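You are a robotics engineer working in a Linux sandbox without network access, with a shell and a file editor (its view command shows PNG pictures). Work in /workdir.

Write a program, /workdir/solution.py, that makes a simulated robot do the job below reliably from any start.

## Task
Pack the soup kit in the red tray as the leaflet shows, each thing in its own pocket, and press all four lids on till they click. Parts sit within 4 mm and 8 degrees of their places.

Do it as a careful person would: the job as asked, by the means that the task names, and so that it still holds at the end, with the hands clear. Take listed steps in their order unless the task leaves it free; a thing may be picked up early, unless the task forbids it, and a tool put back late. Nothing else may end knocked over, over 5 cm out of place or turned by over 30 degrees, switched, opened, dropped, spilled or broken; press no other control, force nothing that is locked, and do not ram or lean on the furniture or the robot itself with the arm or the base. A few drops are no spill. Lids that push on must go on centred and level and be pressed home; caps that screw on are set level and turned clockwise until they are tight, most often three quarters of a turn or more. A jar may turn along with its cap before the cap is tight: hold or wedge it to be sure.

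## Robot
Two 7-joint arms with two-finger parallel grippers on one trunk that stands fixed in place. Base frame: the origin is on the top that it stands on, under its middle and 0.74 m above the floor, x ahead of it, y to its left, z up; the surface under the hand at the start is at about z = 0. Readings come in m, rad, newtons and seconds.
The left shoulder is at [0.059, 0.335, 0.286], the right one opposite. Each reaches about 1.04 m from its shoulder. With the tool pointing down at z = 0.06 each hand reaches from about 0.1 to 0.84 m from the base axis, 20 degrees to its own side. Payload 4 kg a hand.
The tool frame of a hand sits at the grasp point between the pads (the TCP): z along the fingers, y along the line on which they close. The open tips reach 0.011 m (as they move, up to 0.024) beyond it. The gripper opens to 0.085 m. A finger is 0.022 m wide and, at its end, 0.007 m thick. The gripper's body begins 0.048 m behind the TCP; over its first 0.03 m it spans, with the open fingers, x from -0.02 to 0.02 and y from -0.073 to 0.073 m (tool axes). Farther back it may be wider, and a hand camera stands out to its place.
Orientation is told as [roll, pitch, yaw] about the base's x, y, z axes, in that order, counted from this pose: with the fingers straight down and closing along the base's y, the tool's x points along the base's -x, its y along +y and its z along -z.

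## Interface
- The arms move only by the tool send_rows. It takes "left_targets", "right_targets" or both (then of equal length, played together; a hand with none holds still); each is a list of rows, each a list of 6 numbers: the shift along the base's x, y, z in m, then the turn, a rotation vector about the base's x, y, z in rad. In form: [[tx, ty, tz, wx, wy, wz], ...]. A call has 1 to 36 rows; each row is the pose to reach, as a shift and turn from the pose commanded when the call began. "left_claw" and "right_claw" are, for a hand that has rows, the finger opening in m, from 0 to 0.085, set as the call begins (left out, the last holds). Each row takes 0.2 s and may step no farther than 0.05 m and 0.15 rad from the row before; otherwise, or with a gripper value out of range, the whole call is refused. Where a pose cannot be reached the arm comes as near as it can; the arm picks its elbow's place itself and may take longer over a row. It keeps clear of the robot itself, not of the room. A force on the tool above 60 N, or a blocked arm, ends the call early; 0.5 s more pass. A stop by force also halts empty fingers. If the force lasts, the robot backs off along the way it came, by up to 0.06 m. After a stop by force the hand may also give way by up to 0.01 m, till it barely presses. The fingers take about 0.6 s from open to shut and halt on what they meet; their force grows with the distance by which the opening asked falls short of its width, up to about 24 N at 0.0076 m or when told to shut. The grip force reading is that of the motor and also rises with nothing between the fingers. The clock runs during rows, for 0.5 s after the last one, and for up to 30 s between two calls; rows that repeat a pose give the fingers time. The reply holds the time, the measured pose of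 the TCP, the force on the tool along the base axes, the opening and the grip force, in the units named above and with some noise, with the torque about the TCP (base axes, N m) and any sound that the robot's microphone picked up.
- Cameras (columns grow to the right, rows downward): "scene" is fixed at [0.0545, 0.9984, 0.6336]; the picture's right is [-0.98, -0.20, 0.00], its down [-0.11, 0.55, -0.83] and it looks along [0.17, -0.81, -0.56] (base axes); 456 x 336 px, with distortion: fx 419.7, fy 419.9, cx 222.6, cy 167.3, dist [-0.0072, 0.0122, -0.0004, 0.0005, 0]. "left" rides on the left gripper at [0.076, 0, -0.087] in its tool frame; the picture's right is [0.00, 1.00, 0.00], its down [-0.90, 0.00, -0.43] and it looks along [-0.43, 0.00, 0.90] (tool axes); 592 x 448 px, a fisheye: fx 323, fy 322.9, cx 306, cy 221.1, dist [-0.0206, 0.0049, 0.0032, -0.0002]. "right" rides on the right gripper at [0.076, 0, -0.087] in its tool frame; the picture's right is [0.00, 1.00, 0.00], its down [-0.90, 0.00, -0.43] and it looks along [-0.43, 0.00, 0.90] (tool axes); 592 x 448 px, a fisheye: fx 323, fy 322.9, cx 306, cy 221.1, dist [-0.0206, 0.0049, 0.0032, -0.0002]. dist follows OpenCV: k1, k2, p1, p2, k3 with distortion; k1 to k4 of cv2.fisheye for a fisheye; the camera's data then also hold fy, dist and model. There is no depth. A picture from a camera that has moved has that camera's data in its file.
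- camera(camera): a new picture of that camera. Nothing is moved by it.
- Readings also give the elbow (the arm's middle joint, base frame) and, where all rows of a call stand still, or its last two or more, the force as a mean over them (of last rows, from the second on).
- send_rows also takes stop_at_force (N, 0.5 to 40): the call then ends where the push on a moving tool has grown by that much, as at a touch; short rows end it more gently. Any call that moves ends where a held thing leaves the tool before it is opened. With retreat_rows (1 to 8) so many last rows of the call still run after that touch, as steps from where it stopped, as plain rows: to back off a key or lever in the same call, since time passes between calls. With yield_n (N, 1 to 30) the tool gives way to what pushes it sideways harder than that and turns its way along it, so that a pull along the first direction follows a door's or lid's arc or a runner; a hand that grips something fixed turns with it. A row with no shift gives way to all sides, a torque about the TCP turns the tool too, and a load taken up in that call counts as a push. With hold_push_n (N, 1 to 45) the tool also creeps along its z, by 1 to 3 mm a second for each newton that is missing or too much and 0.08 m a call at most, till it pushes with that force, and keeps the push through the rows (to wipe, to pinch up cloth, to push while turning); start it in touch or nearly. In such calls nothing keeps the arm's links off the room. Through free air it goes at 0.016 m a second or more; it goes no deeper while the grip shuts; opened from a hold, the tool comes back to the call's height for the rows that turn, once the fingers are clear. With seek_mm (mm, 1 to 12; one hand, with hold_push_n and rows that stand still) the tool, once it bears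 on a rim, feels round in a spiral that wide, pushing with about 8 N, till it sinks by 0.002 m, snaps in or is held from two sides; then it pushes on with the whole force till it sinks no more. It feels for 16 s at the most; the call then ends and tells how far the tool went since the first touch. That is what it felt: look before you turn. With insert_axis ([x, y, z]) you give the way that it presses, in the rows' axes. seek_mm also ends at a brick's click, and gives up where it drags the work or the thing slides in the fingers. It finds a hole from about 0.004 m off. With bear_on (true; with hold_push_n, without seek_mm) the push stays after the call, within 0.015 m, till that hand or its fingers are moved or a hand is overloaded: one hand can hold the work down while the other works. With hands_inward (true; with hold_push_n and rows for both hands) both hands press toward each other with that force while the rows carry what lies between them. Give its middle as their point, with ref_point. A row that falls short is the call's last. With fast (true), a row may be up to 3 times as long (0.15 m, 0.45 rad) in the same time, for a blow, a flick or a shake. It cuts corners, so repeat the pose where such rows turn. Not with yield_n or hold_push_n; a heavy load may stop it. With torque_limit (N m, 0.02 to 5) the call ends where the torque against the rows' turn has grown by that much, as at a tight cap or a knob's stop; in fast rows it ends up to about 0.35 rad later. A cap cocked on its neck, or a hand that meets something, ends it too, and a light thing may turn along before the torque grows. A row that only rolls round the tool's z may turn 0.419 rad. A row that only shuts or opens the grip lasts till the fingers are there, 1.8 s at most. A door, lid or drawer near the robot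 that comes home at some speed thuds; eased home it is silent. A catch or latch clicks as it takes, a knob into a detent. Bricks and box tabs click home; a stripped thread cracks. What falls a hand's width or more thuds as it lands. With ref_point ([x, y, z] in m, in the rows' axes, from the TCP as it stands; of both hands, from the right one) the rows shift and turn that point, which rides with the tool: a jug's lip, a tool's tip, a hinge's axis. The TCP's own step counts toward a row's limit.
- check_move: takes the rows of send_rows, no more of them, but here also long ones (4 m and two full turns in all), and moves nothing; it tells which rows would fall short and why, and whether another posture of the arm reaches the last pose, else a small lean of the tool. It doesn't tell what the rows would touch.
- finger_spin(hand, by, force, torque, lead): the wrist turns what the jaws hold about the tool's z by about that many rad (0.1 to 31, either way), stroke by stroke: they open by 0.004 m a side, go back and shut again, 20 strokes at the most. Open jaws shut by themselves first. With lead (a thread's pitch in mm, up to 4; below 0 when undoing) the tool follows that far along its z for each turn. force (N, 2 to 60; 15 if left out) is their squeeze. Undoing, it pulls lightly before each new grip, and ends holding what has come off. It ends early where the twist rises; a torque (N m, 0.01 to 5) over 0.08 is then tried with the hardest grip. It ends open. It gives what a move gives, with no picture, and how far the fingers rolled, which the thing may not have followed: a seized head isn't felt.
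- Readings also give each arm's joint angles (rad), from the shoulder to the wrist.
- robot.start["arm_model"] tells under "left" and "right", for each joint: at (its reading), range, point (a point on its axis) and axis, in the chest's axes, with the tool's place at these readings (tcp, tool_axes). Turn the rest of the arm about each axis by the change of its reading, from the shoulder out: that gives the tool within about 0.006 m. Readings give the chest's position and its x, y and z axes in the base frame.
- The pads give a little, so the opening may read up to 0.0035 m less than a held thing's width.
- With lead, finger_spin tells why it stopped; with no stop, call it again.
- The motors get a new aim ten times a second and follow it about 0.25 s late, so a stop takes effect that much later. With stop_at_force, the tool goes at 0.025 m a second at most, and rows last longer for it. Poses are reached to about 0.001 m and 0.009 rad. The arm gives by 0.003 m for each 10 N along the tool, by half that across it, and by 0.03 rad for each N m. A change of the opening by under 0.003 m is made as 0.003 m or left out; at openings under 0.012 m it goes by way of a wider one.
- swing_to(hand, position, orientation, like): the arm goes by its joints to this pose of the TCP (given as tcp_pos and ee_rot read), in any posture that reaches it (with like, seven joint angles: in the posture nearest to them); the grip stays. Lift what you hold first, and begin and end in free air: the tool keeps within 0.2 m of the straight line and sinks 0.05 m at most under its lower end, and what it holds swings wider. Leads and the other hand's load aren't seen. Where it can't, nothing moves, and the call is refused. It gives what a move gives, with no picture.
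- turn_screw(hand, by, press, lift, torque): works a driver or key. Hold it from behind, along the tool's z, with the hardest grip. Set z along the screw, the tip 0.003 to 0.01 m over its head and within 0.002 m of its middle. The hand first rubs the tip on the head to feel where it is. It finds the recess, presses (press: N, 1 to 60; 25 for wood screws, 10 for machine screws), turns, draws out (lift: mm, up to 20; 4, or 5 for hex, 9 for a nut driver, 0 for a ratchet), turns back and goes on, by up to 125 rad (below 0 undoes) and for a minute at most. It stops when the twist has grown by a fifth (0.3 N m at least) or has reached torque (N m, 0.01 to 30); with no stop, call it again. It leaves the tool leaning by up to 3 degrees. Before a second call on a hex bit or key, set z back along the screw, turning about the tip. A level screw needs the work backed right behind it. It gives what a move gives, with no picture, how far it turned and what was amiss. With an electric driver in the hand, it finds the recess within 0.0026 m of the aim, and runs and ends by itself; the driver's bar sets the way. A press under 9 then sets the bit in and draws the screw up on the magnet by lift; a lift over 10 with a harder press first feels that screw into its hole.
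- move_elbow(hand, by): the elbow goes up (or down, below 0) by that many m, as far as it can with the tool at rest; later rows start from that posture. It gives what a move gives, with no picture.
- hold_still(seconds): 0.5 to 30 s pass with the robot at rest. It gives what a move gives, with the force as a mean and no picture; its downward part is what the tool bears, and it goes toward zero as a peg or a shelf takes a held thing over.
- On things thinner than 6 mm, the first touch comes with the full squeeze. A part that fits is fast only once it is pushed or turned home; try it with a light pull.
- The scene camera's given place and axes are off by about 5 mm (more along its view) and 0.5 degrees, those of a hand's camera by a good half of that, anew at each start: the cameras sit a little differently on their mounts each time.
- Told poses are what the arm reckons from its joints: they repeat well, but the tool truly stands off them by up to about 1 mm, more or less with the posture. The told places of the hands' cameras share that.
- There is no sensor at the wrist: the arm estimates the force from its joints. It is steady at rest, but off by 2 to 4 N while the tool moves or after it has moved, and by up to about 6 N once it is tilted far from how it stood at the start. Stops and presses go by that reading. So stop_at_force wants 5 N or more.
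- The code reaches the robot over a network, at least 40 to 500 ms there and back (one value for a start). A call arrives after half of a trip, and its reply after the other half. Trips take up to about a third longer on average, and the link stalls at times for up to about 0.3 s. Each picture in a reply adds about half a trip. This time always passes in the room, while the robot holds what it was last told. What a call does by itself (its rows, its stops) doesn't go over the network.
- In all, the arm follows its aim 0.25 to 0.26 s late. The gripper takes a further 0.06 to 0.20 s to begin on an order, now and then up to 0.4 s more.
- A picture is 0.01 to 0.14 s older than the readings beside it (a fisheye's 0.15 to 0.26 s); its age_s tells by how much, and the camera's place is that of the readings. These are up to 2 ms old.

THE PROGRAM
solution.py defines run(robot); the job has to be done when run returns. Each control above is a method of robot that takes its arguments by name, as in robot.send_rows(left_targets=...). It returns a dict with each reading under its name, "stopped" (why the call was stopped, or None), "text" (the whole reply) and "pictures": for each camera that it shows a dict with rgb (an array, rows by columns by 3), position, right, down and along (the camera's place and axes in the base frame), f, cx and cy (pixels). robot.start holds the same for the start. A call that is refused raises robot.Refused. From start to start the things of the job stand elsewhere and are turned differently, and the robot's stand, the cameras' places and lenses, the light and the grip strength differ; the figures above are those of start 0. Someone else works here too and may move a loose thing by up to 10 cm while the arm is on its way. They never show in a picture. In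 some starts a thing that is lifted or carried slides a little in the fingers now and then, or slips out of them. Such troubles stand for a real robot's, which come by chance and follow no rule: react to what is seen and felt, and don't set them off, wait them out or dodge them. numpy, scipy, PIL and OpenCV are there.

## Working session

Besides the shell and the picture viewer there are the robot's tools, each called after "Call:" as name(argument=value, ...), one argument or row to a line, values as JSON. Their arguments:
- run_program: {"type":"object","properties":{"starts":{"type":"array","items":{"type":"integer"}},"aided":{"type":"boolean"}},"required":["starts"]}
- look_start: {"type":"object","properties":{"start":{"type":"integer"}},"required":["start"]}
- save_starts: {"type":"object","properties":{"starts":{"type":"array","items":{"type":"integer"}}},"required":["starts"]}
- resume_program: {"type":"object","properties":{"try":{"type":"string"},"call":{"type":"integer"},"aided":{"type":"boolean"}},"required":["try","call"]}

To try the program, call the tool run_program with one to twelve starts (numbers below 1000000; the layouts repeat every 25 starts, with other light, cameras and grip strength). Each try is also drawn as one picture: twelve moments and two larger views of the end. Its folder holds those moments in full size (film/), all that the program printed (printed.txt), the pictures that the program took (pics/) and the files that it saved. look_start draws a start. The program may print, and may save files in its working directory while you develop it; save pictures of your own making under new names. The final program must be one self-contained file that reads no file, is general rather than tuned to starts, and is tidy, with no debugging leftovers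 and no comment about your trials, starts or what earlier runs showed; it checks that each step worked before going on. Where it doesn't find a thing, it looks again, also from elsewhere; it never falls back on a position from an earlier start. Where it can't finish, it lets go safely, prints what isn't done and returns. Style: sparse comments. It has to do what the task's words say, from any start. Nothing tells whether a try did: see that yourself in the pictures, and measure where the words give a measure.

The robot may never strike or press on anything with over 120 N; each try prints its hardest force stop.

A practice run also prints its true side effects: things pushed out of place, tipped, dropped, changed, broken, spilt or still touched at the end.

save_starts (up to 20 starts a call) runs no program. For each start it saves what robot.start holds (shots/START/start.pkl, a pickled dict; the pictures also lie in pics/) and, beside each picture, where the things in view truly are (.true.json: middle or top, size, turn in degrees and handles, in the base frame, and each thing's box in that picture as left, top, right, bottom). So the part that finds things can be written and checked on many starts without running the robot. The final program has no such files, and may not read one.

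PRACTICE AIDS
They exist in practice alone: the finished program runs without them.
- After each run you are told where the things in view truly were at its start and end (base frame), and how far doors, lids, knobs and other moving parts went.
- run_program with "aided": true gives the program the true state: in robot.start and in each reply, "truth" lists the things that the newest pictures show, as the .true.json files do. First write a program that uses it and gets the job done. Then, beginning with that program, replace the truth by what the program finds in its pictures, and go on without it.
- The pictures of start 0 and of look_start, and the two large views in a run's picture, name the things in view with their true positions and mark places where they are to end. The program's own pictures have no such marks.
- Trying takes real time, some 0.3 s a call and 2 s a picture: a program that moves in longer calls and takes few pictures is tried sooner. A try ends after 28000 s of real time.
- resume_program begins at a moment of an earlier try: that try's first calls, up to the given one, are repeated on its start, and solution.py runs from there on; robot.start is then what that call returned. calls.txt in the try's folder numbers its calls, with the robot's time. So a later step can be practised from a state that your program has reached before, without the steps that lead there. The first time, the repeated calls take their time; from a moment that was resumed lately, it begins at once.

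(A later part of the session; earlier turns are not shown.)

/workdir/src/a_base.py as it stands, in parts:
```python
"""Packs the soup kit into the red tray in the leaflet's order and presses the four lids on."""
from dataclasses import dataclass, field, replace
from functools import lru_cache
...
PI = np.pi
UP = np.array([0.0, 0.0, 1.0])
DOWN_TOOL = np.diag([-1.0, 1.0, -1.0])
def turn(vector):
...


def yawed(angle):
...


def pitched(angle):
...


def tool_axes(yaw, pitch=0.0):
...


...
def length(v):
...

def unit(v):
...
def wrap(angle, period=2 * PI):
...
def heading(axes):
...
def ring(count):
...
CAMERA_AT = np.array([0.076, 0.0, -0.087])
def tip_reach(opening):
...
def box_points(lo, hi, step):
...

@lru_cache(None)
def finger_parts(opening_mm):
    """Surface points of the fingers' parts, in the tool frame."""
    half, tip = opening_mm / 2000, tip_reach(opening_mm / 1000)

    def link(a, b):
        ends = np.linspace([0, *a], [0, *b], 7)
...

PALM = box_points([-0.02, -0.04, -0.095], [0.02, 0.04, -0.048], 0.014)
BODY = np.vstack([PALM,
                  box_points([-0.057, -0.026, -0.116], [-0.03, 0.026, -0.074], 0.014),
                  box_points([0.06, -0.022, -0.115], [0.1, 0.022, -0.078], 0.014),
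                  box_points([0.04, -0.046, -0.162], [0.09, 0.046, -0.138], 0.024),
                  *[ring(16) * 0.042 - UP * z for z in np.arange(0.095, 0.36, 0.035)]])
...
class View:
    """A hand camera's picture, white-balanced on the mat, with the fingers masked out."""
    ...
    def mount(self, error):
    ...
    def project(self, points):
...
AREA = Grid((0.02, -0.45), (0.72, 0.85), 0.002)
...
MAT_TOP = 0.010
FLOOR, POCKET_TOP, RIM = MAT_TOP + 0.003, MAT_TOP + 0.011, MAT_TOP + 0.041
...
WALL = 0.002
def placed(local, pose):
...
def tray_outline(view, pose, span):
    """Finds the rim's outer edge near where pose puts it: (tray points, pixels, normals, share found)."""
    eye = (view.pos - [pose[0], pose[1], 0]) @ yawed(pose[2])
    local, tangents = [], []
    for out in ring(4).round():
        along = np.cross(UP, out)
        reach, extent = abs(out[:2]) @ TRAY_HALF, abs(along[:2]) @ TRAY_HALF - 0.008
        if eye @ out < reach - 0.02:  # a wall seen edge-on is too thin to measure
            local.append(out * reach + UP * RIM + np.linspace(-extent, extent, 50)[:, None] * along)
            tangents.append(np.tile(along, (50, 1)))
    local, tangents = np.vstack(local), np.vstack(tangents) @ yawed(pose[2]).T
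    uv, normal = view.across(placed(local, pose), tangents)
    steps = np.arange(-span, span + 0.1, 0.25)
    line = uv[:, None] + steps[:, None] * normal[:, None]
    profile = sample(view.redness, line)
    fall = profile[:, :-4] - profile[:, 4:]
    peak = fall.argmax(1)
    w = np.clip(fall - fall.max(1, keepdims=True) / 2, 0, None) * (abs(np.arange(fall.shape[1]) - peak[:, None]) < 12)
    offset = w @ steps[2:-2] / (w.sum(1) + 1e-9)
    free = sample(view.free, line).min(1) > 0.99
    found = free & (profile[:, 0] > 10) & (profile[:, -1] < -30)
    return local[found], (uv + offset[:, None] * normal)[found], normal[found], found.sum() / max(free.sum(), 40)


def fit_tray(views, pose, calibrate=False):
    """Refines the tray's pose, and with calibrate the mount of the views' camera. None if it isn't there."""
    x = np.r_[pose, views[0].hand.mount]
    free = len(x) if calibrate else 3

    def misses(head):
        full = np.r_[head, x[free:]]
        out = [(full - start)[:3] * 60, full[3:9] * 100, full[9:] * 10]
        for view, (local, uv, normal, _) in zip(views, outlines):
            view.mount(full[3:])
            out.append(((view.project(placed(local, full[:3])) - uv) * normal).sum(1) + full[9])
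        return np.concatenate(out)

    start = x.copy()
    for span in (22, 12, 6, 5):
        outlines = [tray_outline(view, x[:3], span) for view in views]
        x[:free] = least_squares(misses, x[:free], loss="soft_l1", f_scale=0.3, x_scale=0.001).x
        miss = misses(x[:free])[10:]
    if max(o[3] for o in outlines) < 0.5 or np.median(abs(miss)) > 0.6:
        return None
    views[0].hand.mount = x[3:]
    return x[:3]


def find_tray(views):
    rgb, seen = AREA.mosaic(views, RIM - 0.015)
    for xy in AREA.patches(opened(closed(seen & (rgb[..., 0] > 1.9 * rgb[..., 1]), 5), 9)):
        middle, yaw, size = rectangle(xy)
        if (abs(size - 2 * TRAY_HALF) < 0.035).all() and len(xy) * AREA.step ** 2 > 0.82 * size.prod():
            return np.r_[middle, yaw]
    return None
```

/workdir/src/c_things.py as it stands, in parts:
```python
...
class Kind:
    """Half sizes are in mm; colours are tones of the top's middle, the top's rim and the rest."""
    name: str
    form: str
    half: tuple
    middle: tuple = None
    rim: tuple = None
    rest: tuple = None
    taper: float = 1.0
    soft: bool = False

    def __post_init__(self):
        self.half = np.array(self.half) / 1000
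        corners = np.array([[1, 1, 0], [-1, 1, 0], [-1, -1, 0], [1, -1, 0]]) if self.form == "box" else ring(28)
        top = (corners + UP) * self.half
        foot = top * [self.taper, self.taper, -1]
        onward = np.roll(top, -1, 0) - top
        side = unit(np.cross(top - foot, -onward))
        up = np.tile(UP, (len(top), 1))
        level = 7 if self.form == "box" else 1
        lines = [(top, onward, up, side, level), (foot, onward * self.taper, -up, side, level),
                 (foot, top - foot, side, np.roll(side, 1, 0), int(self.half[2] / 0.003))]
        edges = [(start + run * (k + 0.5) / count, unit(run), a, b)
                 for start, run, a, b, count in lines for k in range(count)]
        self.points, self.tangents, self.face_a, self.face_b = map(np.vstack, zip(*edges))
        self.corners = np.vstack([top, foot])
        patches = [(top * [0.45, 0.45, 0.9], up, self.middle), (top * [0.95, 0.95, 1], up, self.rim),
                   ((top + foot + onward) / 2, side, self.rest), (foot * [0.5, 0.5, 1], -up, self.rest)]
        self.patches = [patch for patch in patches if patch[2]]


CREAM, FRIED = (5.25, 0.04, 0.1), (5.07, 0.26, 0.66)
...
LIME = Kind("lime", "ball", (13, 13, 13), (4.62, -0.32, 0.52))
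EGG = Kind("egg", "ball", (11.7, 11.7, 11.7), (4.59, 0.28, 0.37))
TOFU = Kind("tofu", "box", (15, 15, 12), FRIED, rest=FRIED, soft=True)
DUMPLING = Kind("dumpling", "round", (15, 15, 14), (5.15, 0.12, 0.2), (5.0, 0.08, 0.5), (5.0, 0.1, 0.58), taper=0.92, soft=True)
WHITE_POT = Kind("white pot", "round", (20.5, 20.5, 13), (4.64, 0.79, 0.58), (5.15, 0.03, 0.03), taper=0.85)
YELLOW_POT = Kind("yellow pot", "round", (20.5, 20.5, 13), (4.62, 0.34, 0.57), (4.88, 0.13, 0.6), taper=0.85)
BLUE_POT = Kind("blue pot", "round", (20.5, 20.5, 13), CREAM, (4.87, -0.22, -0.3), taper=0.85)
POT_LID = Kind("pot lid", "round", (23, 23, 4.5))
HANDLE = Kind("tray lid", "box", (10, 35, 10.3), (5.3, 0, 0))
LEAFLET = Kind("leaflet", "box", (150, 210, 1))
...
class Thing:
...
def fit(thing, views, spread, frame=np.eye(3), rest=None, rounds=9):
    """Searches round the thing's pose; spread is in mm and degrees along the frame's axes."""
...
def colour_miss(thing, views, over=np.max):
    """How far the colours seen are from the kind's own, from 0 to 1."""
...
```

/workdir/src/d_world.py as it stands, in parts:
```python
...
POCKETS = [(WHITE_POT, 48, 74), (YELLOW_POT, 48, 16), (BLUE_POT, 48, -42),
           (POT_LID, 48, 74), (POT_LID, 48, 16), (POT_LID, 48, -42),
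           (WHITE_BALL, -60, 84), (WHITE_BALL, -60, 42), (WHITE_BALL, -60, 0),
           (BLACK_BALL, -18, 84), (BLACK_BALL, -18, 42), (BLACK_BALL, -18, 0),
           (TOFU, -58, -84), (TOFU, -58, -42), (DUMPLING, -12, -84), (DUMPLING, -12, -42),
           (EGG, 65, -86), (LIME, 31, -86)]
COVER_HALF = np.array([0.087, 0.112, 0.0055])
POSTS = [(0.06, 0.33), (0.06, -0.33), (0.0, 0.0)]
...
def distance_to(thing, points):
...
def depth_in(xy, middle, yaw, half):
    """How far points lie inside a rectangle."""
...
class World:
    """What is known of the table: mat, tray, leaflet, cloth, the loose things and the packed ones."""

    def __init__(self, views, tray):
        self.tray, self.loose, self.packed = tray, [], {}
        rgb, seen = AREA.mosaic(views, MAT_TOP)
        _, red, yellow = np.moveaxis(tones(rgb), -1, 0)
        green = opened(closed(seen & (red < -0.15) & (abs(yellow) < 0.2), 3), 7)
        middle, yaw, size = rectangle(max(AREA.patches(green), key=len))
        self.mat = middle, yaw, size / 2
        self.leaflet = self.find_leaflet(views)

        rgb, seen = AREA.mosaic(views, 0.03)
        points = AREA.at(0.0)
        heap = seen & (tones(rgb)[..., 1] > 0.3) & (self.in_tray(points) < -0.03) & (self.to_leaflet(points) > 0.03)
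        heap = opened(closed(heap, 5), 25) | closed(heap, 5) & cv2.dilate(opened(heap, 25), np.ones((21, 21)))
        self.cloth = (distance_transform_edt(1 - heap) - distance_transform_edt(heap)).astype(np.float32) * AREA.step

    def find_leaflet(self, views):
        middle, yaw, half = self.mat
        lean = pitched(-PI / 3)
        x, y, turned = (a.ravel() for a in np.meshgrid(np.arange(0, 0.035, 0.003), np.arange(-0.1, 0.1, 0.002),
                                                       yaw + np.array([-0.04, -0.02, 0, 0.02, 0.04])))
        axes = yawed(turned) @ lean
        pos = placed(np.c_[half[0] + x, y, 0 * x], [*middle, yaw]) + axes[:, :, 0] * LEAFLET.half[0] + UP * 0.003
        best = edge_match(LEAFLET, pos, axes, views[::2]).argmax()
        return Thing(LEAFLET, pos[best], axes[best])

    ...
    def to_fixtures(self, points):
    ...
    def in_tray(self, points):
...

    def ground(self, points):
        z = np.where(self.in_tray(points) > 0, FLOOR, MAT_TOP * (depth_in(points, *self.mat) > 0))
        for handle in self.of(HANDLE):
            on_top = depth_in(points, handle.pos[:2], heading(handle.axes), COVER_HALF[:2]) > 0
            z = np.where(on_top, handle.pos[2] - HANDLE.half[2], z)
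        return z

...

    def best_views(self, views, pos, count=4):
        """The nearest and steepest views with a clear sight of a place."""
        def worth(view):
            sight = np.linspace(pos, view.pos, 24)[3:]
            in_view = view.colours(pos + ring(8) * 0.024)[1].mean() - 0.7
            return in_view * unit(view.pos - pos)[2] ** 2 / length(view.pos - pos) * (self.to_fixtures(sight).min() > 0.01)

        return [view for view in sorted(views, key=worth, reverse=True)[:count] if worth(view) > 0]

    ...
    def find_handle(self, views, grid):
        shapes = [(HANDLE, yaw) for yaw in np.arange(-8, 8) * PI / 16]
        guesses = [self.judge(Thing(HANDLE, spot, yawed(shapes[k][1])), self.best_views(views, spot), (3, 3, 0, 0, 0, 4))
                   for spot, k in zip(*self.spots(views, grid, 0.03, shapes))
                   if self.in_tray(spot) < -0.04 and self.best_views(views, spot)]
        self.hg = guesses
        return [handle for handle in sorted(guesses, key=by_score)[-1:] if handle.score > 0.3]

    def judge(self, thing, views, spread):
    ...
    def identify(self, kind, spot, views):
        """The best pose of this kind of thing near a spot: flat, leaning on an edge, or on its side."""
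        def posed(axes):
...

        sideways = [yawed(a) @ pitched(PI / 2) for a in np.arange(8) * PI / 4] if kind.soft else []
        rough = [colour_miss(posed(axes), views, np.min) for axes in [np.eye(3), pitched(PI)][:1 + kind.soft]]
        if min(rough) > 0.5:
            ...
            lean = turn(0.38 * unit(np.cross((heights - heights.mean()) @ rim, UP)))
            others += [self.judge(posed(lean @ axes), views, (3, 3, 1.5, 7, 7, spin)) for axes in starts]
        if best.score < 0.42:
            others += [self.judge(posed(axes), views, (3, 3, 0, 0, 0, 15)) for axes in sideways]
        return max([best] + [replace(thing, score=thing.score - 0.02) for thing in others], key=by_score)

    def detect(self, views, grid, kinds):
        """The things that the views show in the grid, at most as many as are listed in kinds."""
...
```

```bash
cd /workdir && cp -r src tmp/src_v0 && cat > src/b_hand.py <<'EOF'
# ---------------------------------------------------------------- the arms

SHOULDER = np.array([0.06, 0.33, 0.2858])
UPPER_ARM, FOREARM, WRIST = 0.4208, 0.3143, 0.3095
JOINT_LOW = np.array([-3.05, -2.19, -3.05, 0.04, -3.05, -2.04, -3.05])
JOINT_HIGH = np.array([3.05, 2.19, 3.05, 2.53, 3.05, 2.04, 3.05])


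class Trouble(Exception):
    """A step did not go as planned."""


class Hand:
    def __init__(self, robot, name):
        self.robot, self.name, self.side = robot, name, 1 if name == "left" else -1
        self.shoulder = SHOULDER * [1, self.side, 1]
        self.mount, self.gain = np.zeros(7), np.ones(3)
        self.clicked = False
        self.read(robot.start)

    def read(self, reply):
        self.pos, rpy, self.force, self.joints, self.opening = (
            np.array(reply[f"{self.name}_{key}"]) for key in ("tcp_pos", "ee_rot", "force", "joint angles", "opening"))
        self.axes = Rotation.from_euler("xyz", rpy).as_matrix() @ DOWN_TOOL
        self.clicked |= "snap" in reply["text"]
        return reply

    def posture(self, pos, axes):
        """Joint angles with the elbow up."""
        wrist = pos - WRIST * axes[:, 2] - self.shoulder
        azimuth = np.arctan2(wrist[1], wrist[0])
        bend = np.arccos(np.clip((wrist @ wrist - UPPER_ARM ** 2 - FOREARM ** 2) / (2 * UPPER_ARM * FOREARM), -1, 1))
        lean = (np.arctan2(np.hypot(*wrist[:2]), wrist[2])
                - np.arctan2(FOREARM * np.sin(bend), UPPER_ARM + FOREARM * np.cos(bend)))
        a, b, c = Rotation.from_matrix((yawed(azimuth) @ pitched(lean + bend)).T @ axes @ yawed(PI)).as_euler("ZYZ")
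        if abs(a) > PI / 2:
            a, b, c = wrap(a + PI), -b, wrap(c + PI)
        return np.array([-self.side * azimuth, lean, 0, bend, self.side * a, b, self.side * c])

    def slack(self, pos, axes):
        """How far the joints stay from their limits, and the wrist from lying straight."""
        joints = self.posture(pos, axes)
        return min(np.min(joints - JOINT_LOW), np.min(JOINT_HIGH - joints), joints[5] - 0.2)

    def way(self, start, end, step, turn_step=0.11):
        """Poses from start to end, turning the way round that the wrist's range allows."""
        ends = []
        for pos, axes in (start, end):
            side = np.cross(-UP, axes[:, 2])
            lean = unit(side) * np.arctan2(length(side), -axes[2, 2])
            joints = self.posture(pos, axes)
            rough = -self.side * (joints[0] + joints[6]) - PI
            ends.append(np.r_[pos, lean, rough + wrap(heading(turn(-lean) @ axes @ DOWN_TOOL) - rough)])
        d = ends[1] - ends[0]
        x = np.linspace(*ends, int(2 + max(length(d[:3]) / step, (length(d[3:6]) + abs(d[6])) / turn_step)))[1:]
        return x[:, :3], turn(x[:, 3:6]) @ yawed(x[:, 6]) @ DOWN_TOOL

    def send(self, rows, claw=None, **options):
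        """Plays rows and tells whether a touch ended them."""
        options[f"{self.name}_targets"] = rows.tolist()
        if claw is not None:
            options[f"{self.name}_claw"] = float(claw)
        stopped = self.read(self.robot.send_rows(**options))["stopped"]
        if stopped and "as much as was asked" not in stopped:
            raise Trouble(stopped)
        return bool(stopped)

    def move(self, pos, axes=None, step=0.025, **options):
        places, turns = self.way((self.pos, self.axes), (pos, self.axes if axes is None else axes), step)
        for k in range(0, len(places), 24):
            rows = np.c_[places[k:k + 24] - self.pos, Rotation.from_matrix(turns[k:k + 24] @ self.axes.T).as_rotvec()]
            if self.send(np.vstack([rows, rows[-1]]), **options):
                return False
        return True

    def settle(self, pos, axes, tolerance=0.0005):
        for _ in range(6):
            if length((self.pos - pos) * [1, 1, 0.4]) < tolerance and abs(heading(self.axes @ axes.T)) < 0.005:
                break
            self.move(pos, axes, step=0.005)

    def lower(self, pos, axes, step=0.002):
        """Feels its way to pos and tells whether it got there. A stop only counts when it repeats."""
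        for attempt in range(6):
            before = self.pos
            if self.move(pos, axes, step, stop_at_force=6) or attempt and length(self.pos - before) < 0.001:
                break
        return self.pos[2] - pos[2] < 0.0015

    def grip(self, opening):
        self.send(np.zeros((5, 6)), claw=opening)

    def swing(self, pos, axes):
        orientation = Rotation.from_matrix(axes @ DOWN_TOOL).as_euler("xyz").tolist()
        self.read(self.robot.swing_to(hand=self.name, position=pos.tolist(), orientation=orientation,
                                      like=self.posture(pos, axes).tolist()))

    def raise_elbow(self):
        if abs(self.joints[2]) > 0.3:
            self.read(self.robot.move_elbow(hand=self.name, by=0.2))

    def look(self):
        self.send(np.zeros((1, 6)))
        return View(self.robot.camera(camera=self.name)["pictures"][self.name], self)
EOF
python3 - <<'EOF'
import re
p='/workdir/src/a_base.py';s=open(p).read()
s=s.replace("from dataclasses import dataclass, field, replace","from dataclasses import dataclass, replace")
s=s.replace("found = free & (profile[:, 0] > 10) & (profile[:, -1] < -30)","found = free & (profile[:, 0] > -20) & (profile[:, -1] < np.minimum(profile[:, 0] - 50, -30))")
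old=s[s.index("def fit_tray"):s.index("def find_tray")]
new='''def fit_tray(views, pose, calibrate=False):
    """Refines the tray's pose, and with calibrate the mount of the views' camera. None if it isn't there."""
    hand = views[0].hand
    start = np.r_[pose, hand.mount]
    x, free = start.copy(), len(start) if calibrate else 3

    def misses(head):
        full = np.r_[head, x[free:]]
        out = [(full - start)[:3] * 60, full[3:9] * 100, full[9:] * 10]
        for view, (local, uv, normal, _) in zip(views, outlines):
            if calibrate:
                view.mount(full[3:])
            out.append(((view.project(placed(local, full[:3])) - uv) * normal).sum(1) + full[9])
        return np.concatenate(out)

    for span in (22, 12, 6, 5):
        outlines = [tray_outline(view, x[:3], span) for view in views]
        x[:free] = least_squares(misses, x[:free], loss="soft_l1", f_scale=0.3, x_scale=0.001).x
    if max(o[3] for o in outlines) < 0.5 or np.median(abs(misses(x[:free])[10:])) > 0.6:
        return None
    hand.mount = x[3:]
    return x[:3]


'''
s=s.replace(old,new)
s=s.replace('''PALM = box_points(''','''@lru_cache(None)
def fingers(*openings):
    return np.vstack([part for opening in openings for part in finger_parts(round(opening * 1000))])


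PALM = box_points(''')
open(p,'w').write(s)

p='/workdir/src/c_things.py';s=open(p).read()
s=s.replace('''    taper: float = 1.0
''','''    depths: tuple = (9, 7, 5)
    taper: float = 1.0
''')
s=s.replace('"""Half sizes are in mm; colours are tones of the top\'s middle, the top\'s rim and the rest."""','''"""Half sizes, and the depths past the middle to which the fingertips may reach, are in mm.

    Colours are tones of the top's middle, the top's rim and the rest.
    """''')
s=s.replace('''        self.half = np.array(self.half) / 1000
''','''        self.half = np.array(self.half) / 1000
        self.width = 2 * self.half[0]
''')
s=s.replace("rest=FRIED, soft=True)","rest=FRIED, depths=(2, -1, -4), soft=True)")
s=s.replace("(5.0, 0.1, 0.58), taper=0.92, soft=True)","(5.0, 0.1, 0.58),\n                depths=(5, 2, -1), taper=0.92, soft=True)")
s=s.replace("taper=0.85)","depths=(3, 0, -3), taper=0.85)")
s=s.replace('POT_LID = Kind("pot lid", "round", (23, 23, 4.5))','POT_LID = Kind("pot lid", "round", (23, 23, 4.5), depths=(2.8, 1.5, 0))')
s=s.replace('HANDLE = Kind("tray lid", "box", (10, 35, 10.3), (5.3, 0, 0))','HANDLE = Kind("tray lid", "box", (10, 35, 10.5), (5.3, 0, 0), depths=(6.5,))')
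open(p,'w').write(s)

p='/workdir/src/d_world.py';s=open(p).read()
s=s.replace('''    def __init__(self, views, tray):
        self.tray, self.loose, self.packed = tray, [], {}
''','''    def __init__(self, views, tray, packed):
        self.loose, self.packed = [], packed
        self.set_tray(tray)
''')
s=s.replace('''    def find_leaflet(self, views):''','''    def set_tray(self, pose):
        self.tray = pose
        self.seats = [Thing(kind, placed(np.array([x / 1000, y / 1000, FLOOR + SEAT_HEIGHT.get(kind, kind.half[2])]), pose),
                            yawed(pose[2])) for kind, x, y in POCKETS]

    def find_leaflet(self, views):''')
s=s.replace('''           (EGG, 65, -86), (LIME, 31, -86)]
''','''           (EGG, 65, -86), (LIME, 31, -86), (HANDLE, 0, 0)]
SEAT_HEIGHT = {POT_LID: 0.024, HANDLE: 0.052}
''')
old=s[s.index("    def ground(self"):s.index("    def best_views")]
new='''    def ground(self, points, margin=0.0, floor=FLOOR):
        z = np.where(self.in_tray(points) > 0, floor, MAT_TOP * (depth_in(points, *self.mat) > -margin))
        for handle in self.of(HANDLE):
            on_top = depth_in(points, handle.pos[:2], heading(handle.axes), COVER_HALF[:2]) > -margin
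            z = np.where(on_top, handle.pos[2] - HANDLE.half[2], z)
        return z

    def rest(self, kind, pos, axes):
        """Heights at which things at these places and turns lie on the ground."""
        if kind.form == "ball":
            return self.ground(pos, 0.005) + kind.half[2]
        if kind is HANDLE:
            return MAT_TOP + 2 * COVER_HALF[2] + kind.half[2]
        points = kind.points @ np.swapaxes(axes, -1, -2)
        return (self.ground(pos[..., None, :] + points, -0.001) - points[..., 2]).max(-1)

    def of(self, kind):
        return [thing for thing in self.loose if thing.kind is kind]

    def things(self):
        return self.loose + [self.seats[index] for index in self.packed]

    def height_of(self, points):
        return np.min(points[:, 2] - self.ground(points, 0.003, POCKET_TOP))

    def room_round(self, points, without=None):
        """Least distance of points from the tray's walls and from the things."""
        low = points[points[:, 2] < 0.085]
        if not len(low):
            return 0.02
        middle = low[low[:, 2].argmin()]
        depth = self.in_tray(low)
        wall = np.maximum(depth - WALL if self.in_tray(middle) > 0 else -depth, low[:, 2] - RIM)
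        near = [thing for thing in self.things() if thing is not without and length(thing.pos - middle) < 0.14]
        return min([wall.min()] + [distance_to(thing, low).min() for thing in near])

    def free_spots(self, near):
        """A few clear places on the mat, the handiest first."""
        points = AREA.at(MAT_TOP + 0.01)[::5, ::5].reshape(-1, 3)
        gaps = [depth_in(points, *self.mat) + 0.01, -self.in_tray(points), self.to_fixtures(points) - 0.04]
        gaps += [distance_to(thing, points) for thing in self.loose if thing is not near]
        gaps += [0.01 - depth_in(points, handle.pos[:2], heading(handle.axes), COVER_HALF[:2]) for handle in self.of(HANDLE)]
        reach = np.array([length(points[:, :2] - SHOULDER[:2] * [1, side]) for side in (1, -1)])
        cost = (length(points - near.pos) + length(points[:, :2] - self.tray[:2]) + abs(points[:, 0] - 0.36)
                - 25 * np.minimum(np.min(gaps, 0), 0.05) + (abs(reach - 0.48).min(0) > 0.19))
        spots = []
        for _ in range(3):
            spots.append(points[cost.argmin()])
            cost[length(points - spots[-1]) < 0.05] = np.inf
        return spots

'''
s=s.replace(old,new)
s=s.replace("        self.hg = guesses\n","")
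s=s.replace('''            others += [self.judge(posed(lean @ axes), views, (3, 3, 1.5, 7, 7, spin)) for axes in starts]
''','''            others += [self.judge(posed(lean @ axes), views, (3, 3, 1.5, 7, 7, spin)) for axes in starts]
            others.append(self.judge(best, views, (2, 2, 6, 0, 0, 0)))
''')
s=s.replace('''            others += [self.judge(posed(axes), views, (3, 3, 0, 0, 0, 15)) for axes in sideways]
''','''            others += [self.judge(posed(axes), views, (3, 3, 0, 0, 0, 15)) for axes in overturned]
''')
s=s.replace('''        sideways = [yawed(a) @ pitched(PI / 2) for a in np.arange(8) * PI / 4] if kind.soft else []
''','''        overturned = [yawed(a) @ pitched(PI / 2) for a in np.arange(8) * PI / 4] + [pitched(PI)] if kind.soft else []
''')
s=s.replace("if best.score < 0.42:","if best.score < 0.5:")
open(p,'w').write(s)
EOF
cat > src/e_plan.py <<'EOF'
# ---------------------------------------------------------------- planning

CARRY = 0.062
SPINS = np.arange(24) * PI / 12


@dataclass(eq=False)
class Grasp:
    """How a thing is held: its middle in the tool frame, and the tool's axes in its own frame."""
    hand: Hand
    kind: Kind
    offset: np.ndarray
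    axes: np.ndarray

    def tool(self, pos, frame):
        axes = frame @ self.axes
        return pos - axes @ self.offset, axes

    def points(self):
        """Corners of the held thing in the tool frame."""
        if self.kind is HANDLE:
            return self.offset + (box_points(-COVER_HALF, COVER_HALF, 0.06) - 0.016 * UP) @ self.axes
        return self.offset + self.kind.corners @ self.axes


def angle_between(a, b):
    return np.arccos(np.clip((np.einsum("...ij,...ij", a, b) - 1) / 2, -1, 1))


def slant(axes):
    return np.arccos(np.clip(-axes[..., 2, 2], -1, 1))


def squeeze(kind):
    """The opening to ask for, and the one to expect."""
    return (kind.width - 0.005,) * 2 if kind.soft else (0.0, kind.width)


def spread(kind, tight):
    return kind.width + (0.012 if not tight or kind is HANDLE else 0.0035 if kind.soft else 0.004)


def alike(thing):
    """All the frames of a thing that can't be told from its own."""
    kind = thing.kind
    if kind.form == "ball":
        return np.vstack([yawed(SPINS) @ pitched(lean) for lean in np.radians([0, 15, -15, 30, -30, 45, -45])])
    if kind.form == "round":
        return yawed(np.arctan2(thing.axes[1, 2], thing.axes[0, 2]) * (thing.tilt > 0.01)) @ pitched(thing.tilt) @ yawed(SPINS)
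    frames = thing.axes @ yawed(SPINS[::12 if kind is HANDLE else 6])
    return np.vstack([frames, frames @ pitched(PI)]) if kind is TOFU else frames


def pose_cost(world, hand, pos, axes, finger_points, without=None):
    """Zero for an easy pose, more as the joints or the room get tight, infinite if it can't be taken."""
    tips = pos + finger_points @ axes.T
    if world.height_of(tips) < 0.001:
        return np.inf
    slack = hand.slack(pos, axes)
    gap = world.room_round(tips, without)
    if slack < 0.04 or gap < -0.003:
        return np.inf
    body = pos + BODY @ axes.T
    room = min(world.height_of(body), world.room_round(body), world.to_fixtures(np.vstack([tips[::3], body])).min())
    if room < 0.004:
        return np.inf
    wanted = 0.003 if world.in_tray(tips[tips[:, 2].argmin()]) > 0 else 0.006
    return 5 * max(0.3 - slack, 0) + 800 * max(wanted - gap, 0) + 1200 * max(0.0005 - gap, 0) + 150 * max(0.025 - room, 0)


def cheapest(options, rate, bound=np.inf):
    """The (cost, option) with the least sum of its own first entry and its rating, or (inf, None)."""
    best = np.inf, None
    for option in sorted(options, key=lambda option: option[0]):
        if option[0] >= min(best[0], bound):
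            break
        cost = option[0] + rate(*option[1:])
        if cost < min(best[0], bound):
            best = cost, option[1:]
    return best


def seat_options(world, index):
    """(cost, middle, frame) of the ways to hold a thing as it is let go in its pocket."""
    seat = world.seats[index]
    kind = seat.kind
    if kind.form == "ball":
        inward = unit(np.sign(np.r_[world.tray[:2] - seat.pos[:2], 0]))
        return [(600 * shift, seat.pos + shift * inward, frame) for shift in (0, 0.0015, 0.003) for frame in yawed(SPINS)]
    frames = [frame for frame in alike(seat) if frame[2, 2] > 0]
    options = [(0, seat.pos, frame) for frame in frames]
    if kind is TOFU:  # rolled away from a wall, the outer finger clears it
        for roll in (0.24, -0.24, 0.32, -0.32):
            for frame in frames @ turn([roll, 0, 0]):
                rise = kind.half[0] * np.sin(abs(roll))
                options.append((4 * abs(roll), seat.pos + kind.half[2] * (frame[:, 2] - UP) + rise * UP, frame))
    return options


def spare_options(world, thing):
    """Ways to set a thing down on the mat; one that stands on its head is first laid on its side."""
    kind = thing.kind
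    frames = yawed(SPINS)
    if kind is DUMPLING and thing.tilt > 2.2:
        frames = np.vstack([frames @ pitched(PI / 2), frames @ pitched(-PI / 2)])
    height = MAT_TOP - np.min(kind.corners @ frames[0][2])
    return [(0.5 * rank, np.r_[spot[:2], height], frame) for rank, spot in enumerate(world.free_spots(thing)) for frame in frames]


def plan_put(world, grasp, options, like, without=None, bound=np.inf):
    """(cost, (TCP, axes)) of the best way to let go, lifted as far as the fingertips need."""
    kind = grasp.kind
    points = fingers(squeeze(kind)[1], spread(kind, True))
    lowest = 0.0 if kind in SEAT_HEIGHT else 0.001
    poses = []
    for cost, middle, frame in options:
        pos, axes = grasp.tool(middle, frame)
        floor = POCKET_TOP if world.in_tray(middle) > 0 else MAT_TOP
        lift = max(lowest, floor + 0.0012 - pos[2] - np.min(points @ axes[2]))
        if lift < 0.0075:
            cost += 200 * (lift - lowest) + 3 * slant(axes) ** 2 + 0.25 * angle_between(axes, like)
            poses.append((cost, pos + lift * UP, axes))
    return cheapest(poses, lambda pos, axes: pose_cost(world, grasp.hand, pos, axes, points, without), bound)


def plan_transfer(world, hands, thing, options, pitches, failed):
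    """(cost, grasp, TCP and axes for the pick) of the best way to take a thing to one of the options."""
    kind, frames = thing.kind, alike(thing)
    points = fingers(squeeze(kind)[1], spread(kind, world.in_tray(thing.pos) > 0))
    styles = [(2 * rank + 0.7 * k + 0.04 * side ** 2 * (1 + 2 * kind.soft) + 0.001 * abs(pitch), hand, depth, side, pitch)
              for rank, hand in zip((0, 0.25), hands) for k, depth in enumerate(kind.depths)
              for side in (0, 3, -3, 6, -6) for pitch in pitches]
    best = np.inf, None, None
    for prior, hand, depth, side, pitch in sorted(styles, key=lambda style: style[0]):
        offset = np.array([side / 1000, 0, tip_reach(squeeze(kind)[1]) - depth / 1000])
        grasp = Grasp(hand, kind, offset, tool_axes(0, np.radians(pitch)))
        places, turns = grasp.tool(thing.pos, frames)
        costs = prior + 5 * slant(turns) ** 2 + 3 * abs(turns[:, 2, 1]) + 0.25 * angle_between(turns, hand.axes)
        costs += sum(1.5 * (angle_between(turns, axes) < 0.4) for who, axes in failed if who is hand)
        picks = [pick for pick in zip(costs, places, turns) if slant(pick[2]) < 0.96]
        cost, pick = cheapest(picks, lambda pos, axes: pose_cost(world, hand, pos, axes, points, thing), best[0])
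        if pick:
            cost += plan_put(world, grasp, options, pick[1], thing, best[0] - cost)[0]
            if cost < best[0]:
                best = cost, grasp, pick
    return best


def plan_look(world, hand, target, toward, like, load):
    """A pose whose camera sees the target from near the given direction, with the tool turned like the given one."""
    points = np.vstack([fingers(float(hand.opening)), load])
    yaws = yawed(heading(like @ DOWN_TOOL) + SPINS)
    options = []
    for pitch in (0,) if len(load) else (0, 0.3, -0.3, 0.6, -0.6):
        for axes in yaws @ tool_axes(0, pitch):
            bottom = np.min(np.vstack([points, BODY]) @ axes[2]) - CAMERA_AT @ axes[2]
            for off in (0, 0.2, 0.42):
                back = axes @ [np.sin(off), 0, -np.cos(off)]
                for more in (0, 0.05):
                    distance = max(0.17, (CARRY - bottom - target[2]) / back[2]) + more
                    cost = 6 * length(back - toward) + abs(pitch) + 0.8 * angle_between(axes, like) + 20 * more
                    options.append((cost, target + distance * back - axes @ CAMERA_AT, axes))
    pose = cheapest(options, lambda pos, axes: pose_cost(world, hand, pos, axes, points))[1]
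    if pose is None:
        raise Trouble("no place to look from")
    return pose


def plan_route(world, hand, pos, axes, load):
    """Poses that lead up, across and down: straight, or turning in the free lane down the table's middle."""
    points = np.vstack([fingers(float(hand.opening))[::4], load])

    def ways_out(pos, axes):
        top = np.r_[pos[:2], max(pos[2], CARRY - np.min(np.vstack([points, BODY]) @ axes[2]))]
        lane = np.r_[np.clip(pos[0], 0.33, 0.40), top[1:]]
        home = np.r_[lane[0], hand.side * max(hand.side * pos[1], -0.18), top[2]]
        return [[(p, axes) for p in way] for way in ([top], [top, lane], [top, home])]

    def rate(route):
        legs = [hand.way(a, b, 0.04, 0.3) for a, b in zip(route, route[1:])]
        costs = [min(pose_cost(world, hand, *pose, points), 50) for leg in legs for pose in zip(*leg)]
        return max(costs[:-1], default=0)

    routes = [out + back[::-1] for out in ways_out(hand.pos, hand.axes) for back in ways_out(pos, axes)]
    options = [(0.1 * len(route) + 2 * length(np.diff([p for p, _ in route], axis=0)).sum(), route) for route in routes]
    return cheapest(options, rate)[1][0] + [(pos, axes)]
EOF
cat > src/f_job.py <<'EOF'
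# ---------------------------------------------------------------- the job

# Camera place, quarter turns and pitch of the pictures that cover the table.
SURVEY = {"right": [((0.40, -0.20), 3), ((0.24, -0.12), 3), ((0.24, 0.14), 3), ((0.36, 0.22), 1), ((0.22, 0.06), 1), ((0.25, -0.18), 1)],
          "left": [((0.36, 0.28), 3), ((0.33, 0.50), 3), ((0.46, 0.50), 1), ((0.33, 0.42), 1)]}
PARKED = {"left": (np.array([0.33, 0.54, 0.30]), tool_axes(-PI / 2, 0.1)), "right": (np.array([0.40, -0.40, 0.30]), tool_axes(PI))}
NOTHING = np.zeros((0, 3))


class Packer:
    def __init__(self, robot):
        self.robot = robot
        self.left, self.right = Hand(robot, "left"), Hand(robot, "right")
        self.hand = self.left
        self.world, self.held, self.packed = None, None, set()
        self.failed = []

    # moving

    def load(self):
        return self.held.points() if self.held else NOTHING

    def travel(self, pos, axes):
        hand = self.hand
        for stop in plan_route(self.world, hand, pos, axes, self.load()):
            if length(stop[0] - hand.pos) > 0.002 or angle_between(stop[1], hand.axes) > 0.02:
                hand.move(*stop, step=0.02 if self.held else 0.035)
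                hand.raise_elbow()
        if length(pos - hand.pos) > 0.003:
            hand.move(pos, axes)
        if length(pos - hand.pos) > 0.006:
            raise Trouble("the arm falls short of its aim")

    def use(self, hand):
        if hand is not self.hand:
            self.travel(*PARKED[self.hand.name])
            self.hand = hand

    def above(self, pos, axes, along=UP):
        """The pose drawn back till hand and load clear the tray's rim."""
        points = np.vstack([fingers(float(self.hand.opening)), self.load()])
        return pos + along * max(CARRY - pos[2] - np.min(points @ axes[2]), 0.025) / along[2]

    # looking

    def look_at(self, target, toward=UP, like=None):
        like = self.hand.axes if like is None else like
        self.travel(*plan_look(self.world, self.hand, target, toward, like, self.load()))
        return self.hand.look()

    def overview(self, hand, shift):
        views = []
        for xy, quarters in SURVEY[hand.name]:
            axes = tool_axes(-quarters * PI / 2, 0.25)
            hand.swing(np.r_[xy, 0.32] + shift - axes @ CAMERA_AT, axes)
            views.append(hand.look())
        return views

    def calibrate(self, hand, tray):
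        """Finds how the camera sits on the hand from pictures of the tray all round."""
        views = []
        for k in range(4):
            axes = tool_axes(-PI / 2 * (k + (hand is self.left)))
            for back, side, z in ((0.06, 0.0, 0.19), (0.12, 0.08 * (-1) ** k, 0.30)):
                pos = np.r_[min(tray[0], 0.39), tray[1], z] + axes @ ([back, side, 0] - CAMERA_AT)
                hand.swing(pos, axes)
                views.append(hand.look())
        if fit_tray(views, tray, calibrate=True) is None:
            raise Trouble("the tray was lost from sight")
        return views

    def survey(self, shift):
        """Looks over the whole table with both hands and finds everything afresh."""
        if self.world:
            self.travel(*PARKED[self.hand.name])
        for hand in (self.left, self.right):
            hand.grip(0.085)
        self.left.swing(*PARKED["left"])
        views, tray = [self.left.look()], None
        for hand in (self.right, self.left):
            self.hand = hand
            if hand is self.right:
                views += self.overview(hand, shift)
                tray = find_tray(views)
                if tray is None and self.world:
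                    tray = self.world.tray
                if tray is None:
                    raise Trouble("the tray is not in sight")
            if not hand.mount.any():
                views += self.calibrate(hand, tray)
            if hand is self.left:
                views += self.overview(hand, shift)
            else:
                hand.swing(*PARKED[hand.name])
        for view in views:
            view.mount(view.hand.mount)
        tray = fit_tray(views[1:], tray)
        if tray is None:
            raise Trouble("the tray is not in sight")
        world = World(views, tray, self.packed)
        world.loose = world.find_handle(views, AREA)
        world.loose += world.detect(views, AREA, [POCKETS[index][0] for index in self.missing()[:-1]])
        self.world = world

    def missing(self):
        return [index for index in range(len(POCKETS)) if index not in self.packed]

    def track_tray(self, views):
        tray = fit_tray(views, self.world.tray)
        if tray is None:
            raise Trouble("the tray has moved")
        self.world.set_tray(tray)

    def locate(self, thing, like):
        """Measures a loose thing from straight above, and from two sides if it may not lie flat."""
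        world = self.world
        views = [self.look_at(thing.pos, like=like)]
        if thing.kind is HANDLE:
            found = world.judge(thing, views, (3, 3, 0, 0, 0, 3))
        else:
            if thing.kind.form != "ball" and (thing.tilt > 0.1 or np.ptp(world.ground(thing.pos + ring(12) * 0.028)) > 0.005):
                out = unit(thing.axes[:, 2] * [1, 1, 0] + [1e-3, 0, 0])
                views += [self.look_at(thing.pos, unit(UP + side * out)) for side in (0.7, -0.7)]
            found = world.identify(thing.kind, thing.pos, views)
        if found.score < 0.25:
            raise Trouble(f"the {thing.kind.name} is not where it was")
        thing.pos, thing.axes, thing.score = found.pos, found.axes, found.score

    def inspect(self, index):
        """Looks into a pocket; a thing that sits badly counts as loose again."""
        world = self.world
        inward = unit(np.r_[world.tray[:2] - world.seats[index].pos[:2], 0])
        views = [self.look_at(world.seats[index].pos, toward) for toward in (UP, unit(UP + 0.45 * inward))]
        self.track_tray(views)
        seat = world.seats[index]
        kind = seat.kind
        lean = 4 * (kind.form != "ball")
        thing = fit(seat, views, (2, 2, 2, lean, lean, 3 * (kind is TOFU)))
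        if thing.score - 0.6 * colour_miss(thing, views) < 0.2:
            raise Trouble(f"the {kind.name} is not in its pocket")
        if length(thing.pos - seat.pos) < 0.0034 and thing.tilt < 0.12:
            self.packed.add(index)
        else:
            self.packed.discard(index)
            world.loose.append(thing)

    # handling

    def plan(self, thing, index, hands):
        """A grasp that takes the thing to its pocket, or else one that stands it upright on the mat first."""
        world, kind = self.world, thing.kind
        if kind.form == "ball" or thing.tilt < 0.1:
            cost, grasp, pick = plan_transfer(world, hands, thing, seat_options(world, index), [0], self.failed)
            if grasp and (kind.form == "ball" or pose_cost(world, grasp.hand, *pick, fingers(kind.width), thing) < 3):
                return grasp, pick, True
        pitches = [0, 12, -12, 24, -24, 34, -34, 45, -45] + [56, -56, 135, -135] * kind.soft
        cost, grasp, pick = plan_transfer(world, hands, thing, spare_options(world, thing), pitches, self.failed)
        if grasp is None:
            raise Trouble(f"the {kind.name} is out of reach")
        return grasp, pick, False

    def pick(self, thing, grasp, pos, axes):
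        world, hand, kind = self.world, self.hand, thing.kind
        back = unit(UP - axes[2, 1] * axes[:, 1])
        hand.grip(spread(kind, world.in_tray(thing.pos) > 0))
        hover = self.above(pos, axes, back)
        self.travel(hover, axes)
        hand.settle(hover, axes)
        seen = fit(thing, [hand.look()], (2, 2, 0, 0, 0, 0))
        if seen.score < 0.2 or length(seen.pos - thing.pos) > 0.005:
            raise Trouble(f"the {kind.name} has moved")
        if not hand.lower(pos, axes):
            raise Trouble(f"something is in the way at the {kind.name}")
        hand.settle(pos, axes, 0.001)
        ask, expected = squeeze(kind)
        hand.grip(ask)
        if abs(hand.opening - expected) > 0.004:
            raise Trouble(f"the {kind.name} was missed")
        world.loose.remove(thing)
        self.held = replace(grasp, offset=(thing.pos - hand.pos) @ hand.axes * [1, 0, 1])
        hand.move(self.above(pos, axes), axes, step=0.008)
        hand.look()

    def bring(self, options, like=None):
        """Carries the held thing over the best of the options and returns the pose for letting go."""
        pose = plan_put(self.world, self.held, options, self.hand.axes)[1]
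        if pose is None:
            raise Trouble(f"there is no room to set the {self.held.kind.name} down")
        hover = self.above(*pose)
        self.travel(hover, pose[1])
        self.hand.settle(hover, pose[1])
        return pose

    def let_go(self):
        hand, kind = self.hand, self.held.kind
        self.held = None
        hand.grip(spread(kind, True))
        hand.move(self.above(hand.pos, hand.axes, unit(UP - hand.axes[2, 1] * hand.axes[:, 1])), step=0.005)

    def set_aside(self, thing):
        hand, grasp = self.hand, self.held
        options = [(0, thing.pos, thing.axes @ spin) for spin in yawed(SPINS[::12])] if thing.kind is HANDLE else spare_options(self.world, thing)
        pos, axes = self.bring(options)
        hand.lower(pos, axes)
        self.world.loose.append(Thing(thing.kind, pos + axes @ grasp.offset, axes @ grasp.axes.T))
        self.let_go()

    def aim(self, index):
        """Measures the held thing's place again, with the hand turned as it will be there."""
        world = self.world
        pose = plan_put(world, self.held, seat_options(world, index), self.hand.axes)[1]
        if pose is None:
            raise Trouble(f"there is no room for the {self.held.kind.name}")
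        seat = world.seats[index]
        if seat.kind is POT_LID:
            pot = world.seats[index - 3]
            found = fit(pot, [self.look_at(pot.pos, like=pose[1])], (2, 2, 0, 0, 0, 0))
            if found.score < 0.3:
                raise Trouble("the pot has moved")
            return [(cost, pos + found.pos - pot.pos, frame) for cost, pos, frame in seat_options(world, index)]
        self.track_tray([self.look_at(np.r_[(seat.pos[:2] + world.tray[:2]) / 2, 0.03], like=pose[1])])
        return seat_options(world, index)

    def put_in(self, index):
        hand = self.hand
        pos, axes = self.bring(self.aim(index))
        entry = pos + 0.010 * UP
        if hand.lower(entry, axes):
            hand.settle(entry, axes)
        hand.lower(pos, axes, 0.0015)
        self.let_go()
        self.inspect(index)

    def press_on(self, index):
        """Feels for the place where the lid sinks over the rim, and presses there till it clicks."""
        hand = self.hand
        pos, axes = self.bring(self.aim(index))
        hand.clicked, touches = False, []
        reach = 0.0022 if self.held.kind is HANDLE else 0.0014
        for offset in np.vstack([[0, 0, 0], ring(6)[[0, 3, 1, 4, 2, 5]] @ axes.T * reach, [0, 0, 0]]):
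            at = pos + offset
            entry = at + UP * (max(touches, default=0.003) + 0.007)
            if not touches:
                hand.lower(entry, axes)
            hand.move(hand.pos * [1, 1, 0] + UP * entry[2], axes)
            hand.settle(entry, axes, 0.0004)
            hand.lower(at + 0.003 * UP, axes, 0.001)
            touches.append(hand.pos[2] - pos[2])
            if touches[-1] < max(0.0048, max(touches) - 0.0025):
                for push in np.arange(0.003, 0.0085, 0.001):
                    if hand.clicked or hand.force[2] > 28:
                        break
                    hand.move(np.r_[at[:2], hand.pos[2] - push], axes, step=0.002)
            if hand.clicked:
                self.packed.add(index)
                return self.let_go()
        raise Trouble(f"the {self.held.kind.name} does not go on")

    def transfer(self, index):
        world, kind = self.world, POCKETS[index][0]
        if not world.of(kind):
            raise Trouble(f"no {kind.name} is in sight")
        thing = self.taken = min(world.of(kind), key=lambda thing: length(thing.pos[:2] - world.tray[:2]))
        hands = [self.hand, self.left if self.hand is self.right else self.right]
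        grasp, pick, direct = self.plan(thing, index, hands)
        self.use(grasp.hand)
        self.hand.grip(spread(kind, False))
        self.locate(thing, pick[1])
        grasp, pick, direct = self.plan(thing, index, [self.hand])
        self.failed.append((self.hand, pick[1]))
        self.pick(thing, grasp, *pick)
        if not direct:
            self.set_aside(thing)
        elif kind in SEAT_HEIGHT:
            self.press_on(index)
        else:
            self.put_in(index)
        self.failed.clear()

    def recover(self):
        """Sets down what is still held and draws the hand back."""
        hand = self.hand
        if self.held and hand.opening > self.held.kind.width - 0.008:
            try:
                self.set_aside(self.taken)
            except Trouble as trouble:
                print("Trouble:", trouble)
        self.held = None
        if self.world:
            if hand.pos[2] < 0.085:
                hand.grip(min(hand.opening + 0.005, 0.085))
            hand.move(self.above(hand.pos, hand.axes), step=0.008)

    def work(self):
        known, troubles = False, 0
        for _ in range(80):
            if not self.missing() or troubles > 20:
                break
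            try:
                if not known:
                    self.recover()
                    self.survey(0.03 * min(troubles, 1) * ring(5)[2 * troubles % 5] * [0.5, 1, 0])
                    known = True
                self.transfer(self.missing()[0])
            except (Trouble, self.robot.Refused) as trouble:
                print("Trouble:", trouble)
                known, troubles = False, troubles + 1
        self.recover()
        if self.world:
            self.travel(*PARKED[self.hand.name])


def run(robot):
    packer = Packer(robot)
    packer.work()
    missing = [POCKETS[index][0].name for index in packer.missing()]
    print("Not done: " + ", ".join(missing) if missing else "The kit is packed and all four lids have clicked.")
EOF
cat tmp/det.log | cut -c1-330
```

```text
38 18 t 4 26 leaf [612.   39.  132.9] 0.0 min [('pot lid', 0.4), ('pot lid', 0.48)] rej [('pot lid', 0.04, array([ 0.43, -0.2 ])), ('white ball', 0.01, array([ 0.42, -0.21]))] alt [(-0.13, 'dumpling', 'tofu'), (-0.21, 'dumpling', 'tofu')]
49 18 t 2 20 leaf [608.48 117.84 132.9 ] -0.0 min [('pot lid', 0.6), ('blue pot', 0.61)] rej [('white ball', 0.09, array([ 0.42, -0.05])), ('pot lid', 0.02, array([ 0.42, -0.06]))] alt [(-0.11, 'dumpling', 'tofu'), (-0.26, 'black ball', 'blue pot')]
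0 18 t 1 23 leaf [607.  163.  132.9] 0.0 min [('dumpling', 0.51), ('tofu', 0.51)] rej [('white ball', 0.24, array([0.18, 0.02])), ('pot lid', 0.23, array([0.17, 0.03]))] alt [(-0.08, 'black ball', 'dumpling'), (-0.16, 'dumpling', 'tofu')]
    ('fried tofu piece', [0.524, 0.426, 0.018], 22, (array([ 0.63,  0.59, -3.09]), 18, np.float64(0.51)))
2 18 t 1 22 leaf [605.99 141.5  132.9 ] 0.02 min [('yellow pot', 0.49), ('blue pot', 0.51)] rej [('white ball', 0.18, array([ 0.42, -0.05])), ('white ball', 0.15, array([ 0.42, -0.11]))] alt [(-0.14, 'black ball', 'blue pot'), (-0.14, 'black ball', 'blue pot')]
    ('yellow seasoning pot', [0.179, 0.098, 0.018], 24, (array([-1.98,  0.29, -0.34]), 19, np.float64(0.49)))
5 18 t 1 20 leaf [601.   62.  132.9] 0.0 min [('pot lid', 0.46), ('blue pot', 0.48)] rej [('white ball', 0.21, array([ 0.42, -0.16])), ('white ball', 0.18, array([ 0.42, -0.21]))] alt [(-0.04, 'dumpling', 'tofu'), (-0.15, 'black ball', 'blue pot')]
8 18 t 2 23 leaf [603.   60.  132.9] 0.0 min [('dumpling', 0.43), ('blue pot', 0.46)] rej [('white ball', 0.21, array([ 0.42, -0.21])), ('white ball', 0.21, array([ 0.42, -0.16]))] alt [(-0.12, 'black ball', 'blue pot'), (-0.12, 'black ball', 'blue pot')]
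9 18 t 1 21 leaf [603.  160.  132.9] 0.0 min [('dumpling', 0.59), ('white pot', 0.59)] rej [('white ball', 0.15, array([ 0.42, -0.11])), ('white ball', 0.14, array([ 0.43, -0.06]))] alt [(-0.18, 'dumpling', 'tofu'), (-0.19, 'dumpling', 'tofu')]
    ('white fish ball', [0.134, 0.493, 0.013], 0, (array([-2.33,  1.44,  0.  ]), 0, np.float64(0.6)))
    ('blue seasoning pot', [0.183, 0.264, 0.02], 32, (array([-1.11,  0.22, -2.41]), 30, np.float64(0.59)))
    ('pot lid', [0.216, -0.019, 0.015], 0, (array([ 1.97, -0.87,  0.71]), 8, np.float64(0.59)))
10 18 t 2 19 leaf [601.  161.  132.9] 0.0 min [('pot lid', 0.48), ('white ball', 0.53)] rej [('white ball', 0.17, array([ 0.42, -0.06])), ('white ball', 0.17, array([ 0.42, -0.1 ]))] alt [(-0.19, 'dumpling', 'tofu'), (-0.19, 'dumpling', 'tofu')]
    ('braised quail egg', [0.561, 0.509, 0.011], 142, (array([-1.21,  2.22,  0.7 ]), 0, np.float64(0.79)))
17 18 t 1 20 leaf [589.  -11.  132.9] 0.0 min [('pot lid', 0.39), ('dumpling', 0.56)] rej [('white ball', 0.21, array([ 0.42, -0.21])), ('white ball', 0.16, array([ 0.42, -0.26]))] alt [(-0.19, 'black ball', 'dumpling'), (-0.21, 'black ball', 'dumpling')]
18 17 t 2 25 leaf [485.76  88.99 132.9 ] -0.05 min [('dumpling', 0.27), ('pot lid', 0.4)] rej [('black ball', -0.12, array([0.22, 0.46])), ('egg', -0.15, array([0.22, 0.47]))] alt [(0.07, 'egg', 'dumpling'), (-0.13, 'tofu', 'dumpling')]
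    ('white fish ball', [0.31, 0.379, 0.023], 0, (array([   0.49, -145.24,    0.  ]), 0, np.float64(0.68)))
    ('dumpling', [0.466, 0.253, 0.024], 0, (array([-20.87, 199.79,  -9.15]), 90, np.float64(0.45)))
    ('braised quail egg', [0.497, 0.393, 0.022], 0, (array([  2.26,   1.09, -10.3 ]), 0, np.float64(0.41)))
21 18 t 1 22 leaf [608.99 161.5  132.9 ] -0.02 min [('dumpling', 0.47), ('pot lid', 0.48)] rej [('white ball', 0.19, array([ 0.42, -0.05])), ('white ball', 0.18, array([ 0.42, -0.11]))] alt [(-0.17, 'tofu', 'dumpling'), (-0.17, 'black ball', 'blue pot')]
    ('fried tofu piece', [0.503, 0.534, 0.017], 26, (array([ 2.54,  2.27, -5.  ]), 0, np.float64(0.48)))
22 18 t 1 20 leaf [591.   62.  132.9] 0.0 min [('pot lid', 0.44), ('blue pot', 0.51)] rej [('white ball', 0.18, array([ 0.41, -0.26])), ('white ball', 0.15, array([ 0.41, -0.22]))] alt [(-0.17, 'black ball', 'blue pot'), (-0.21, 'white ball', 'pot lid')]
```

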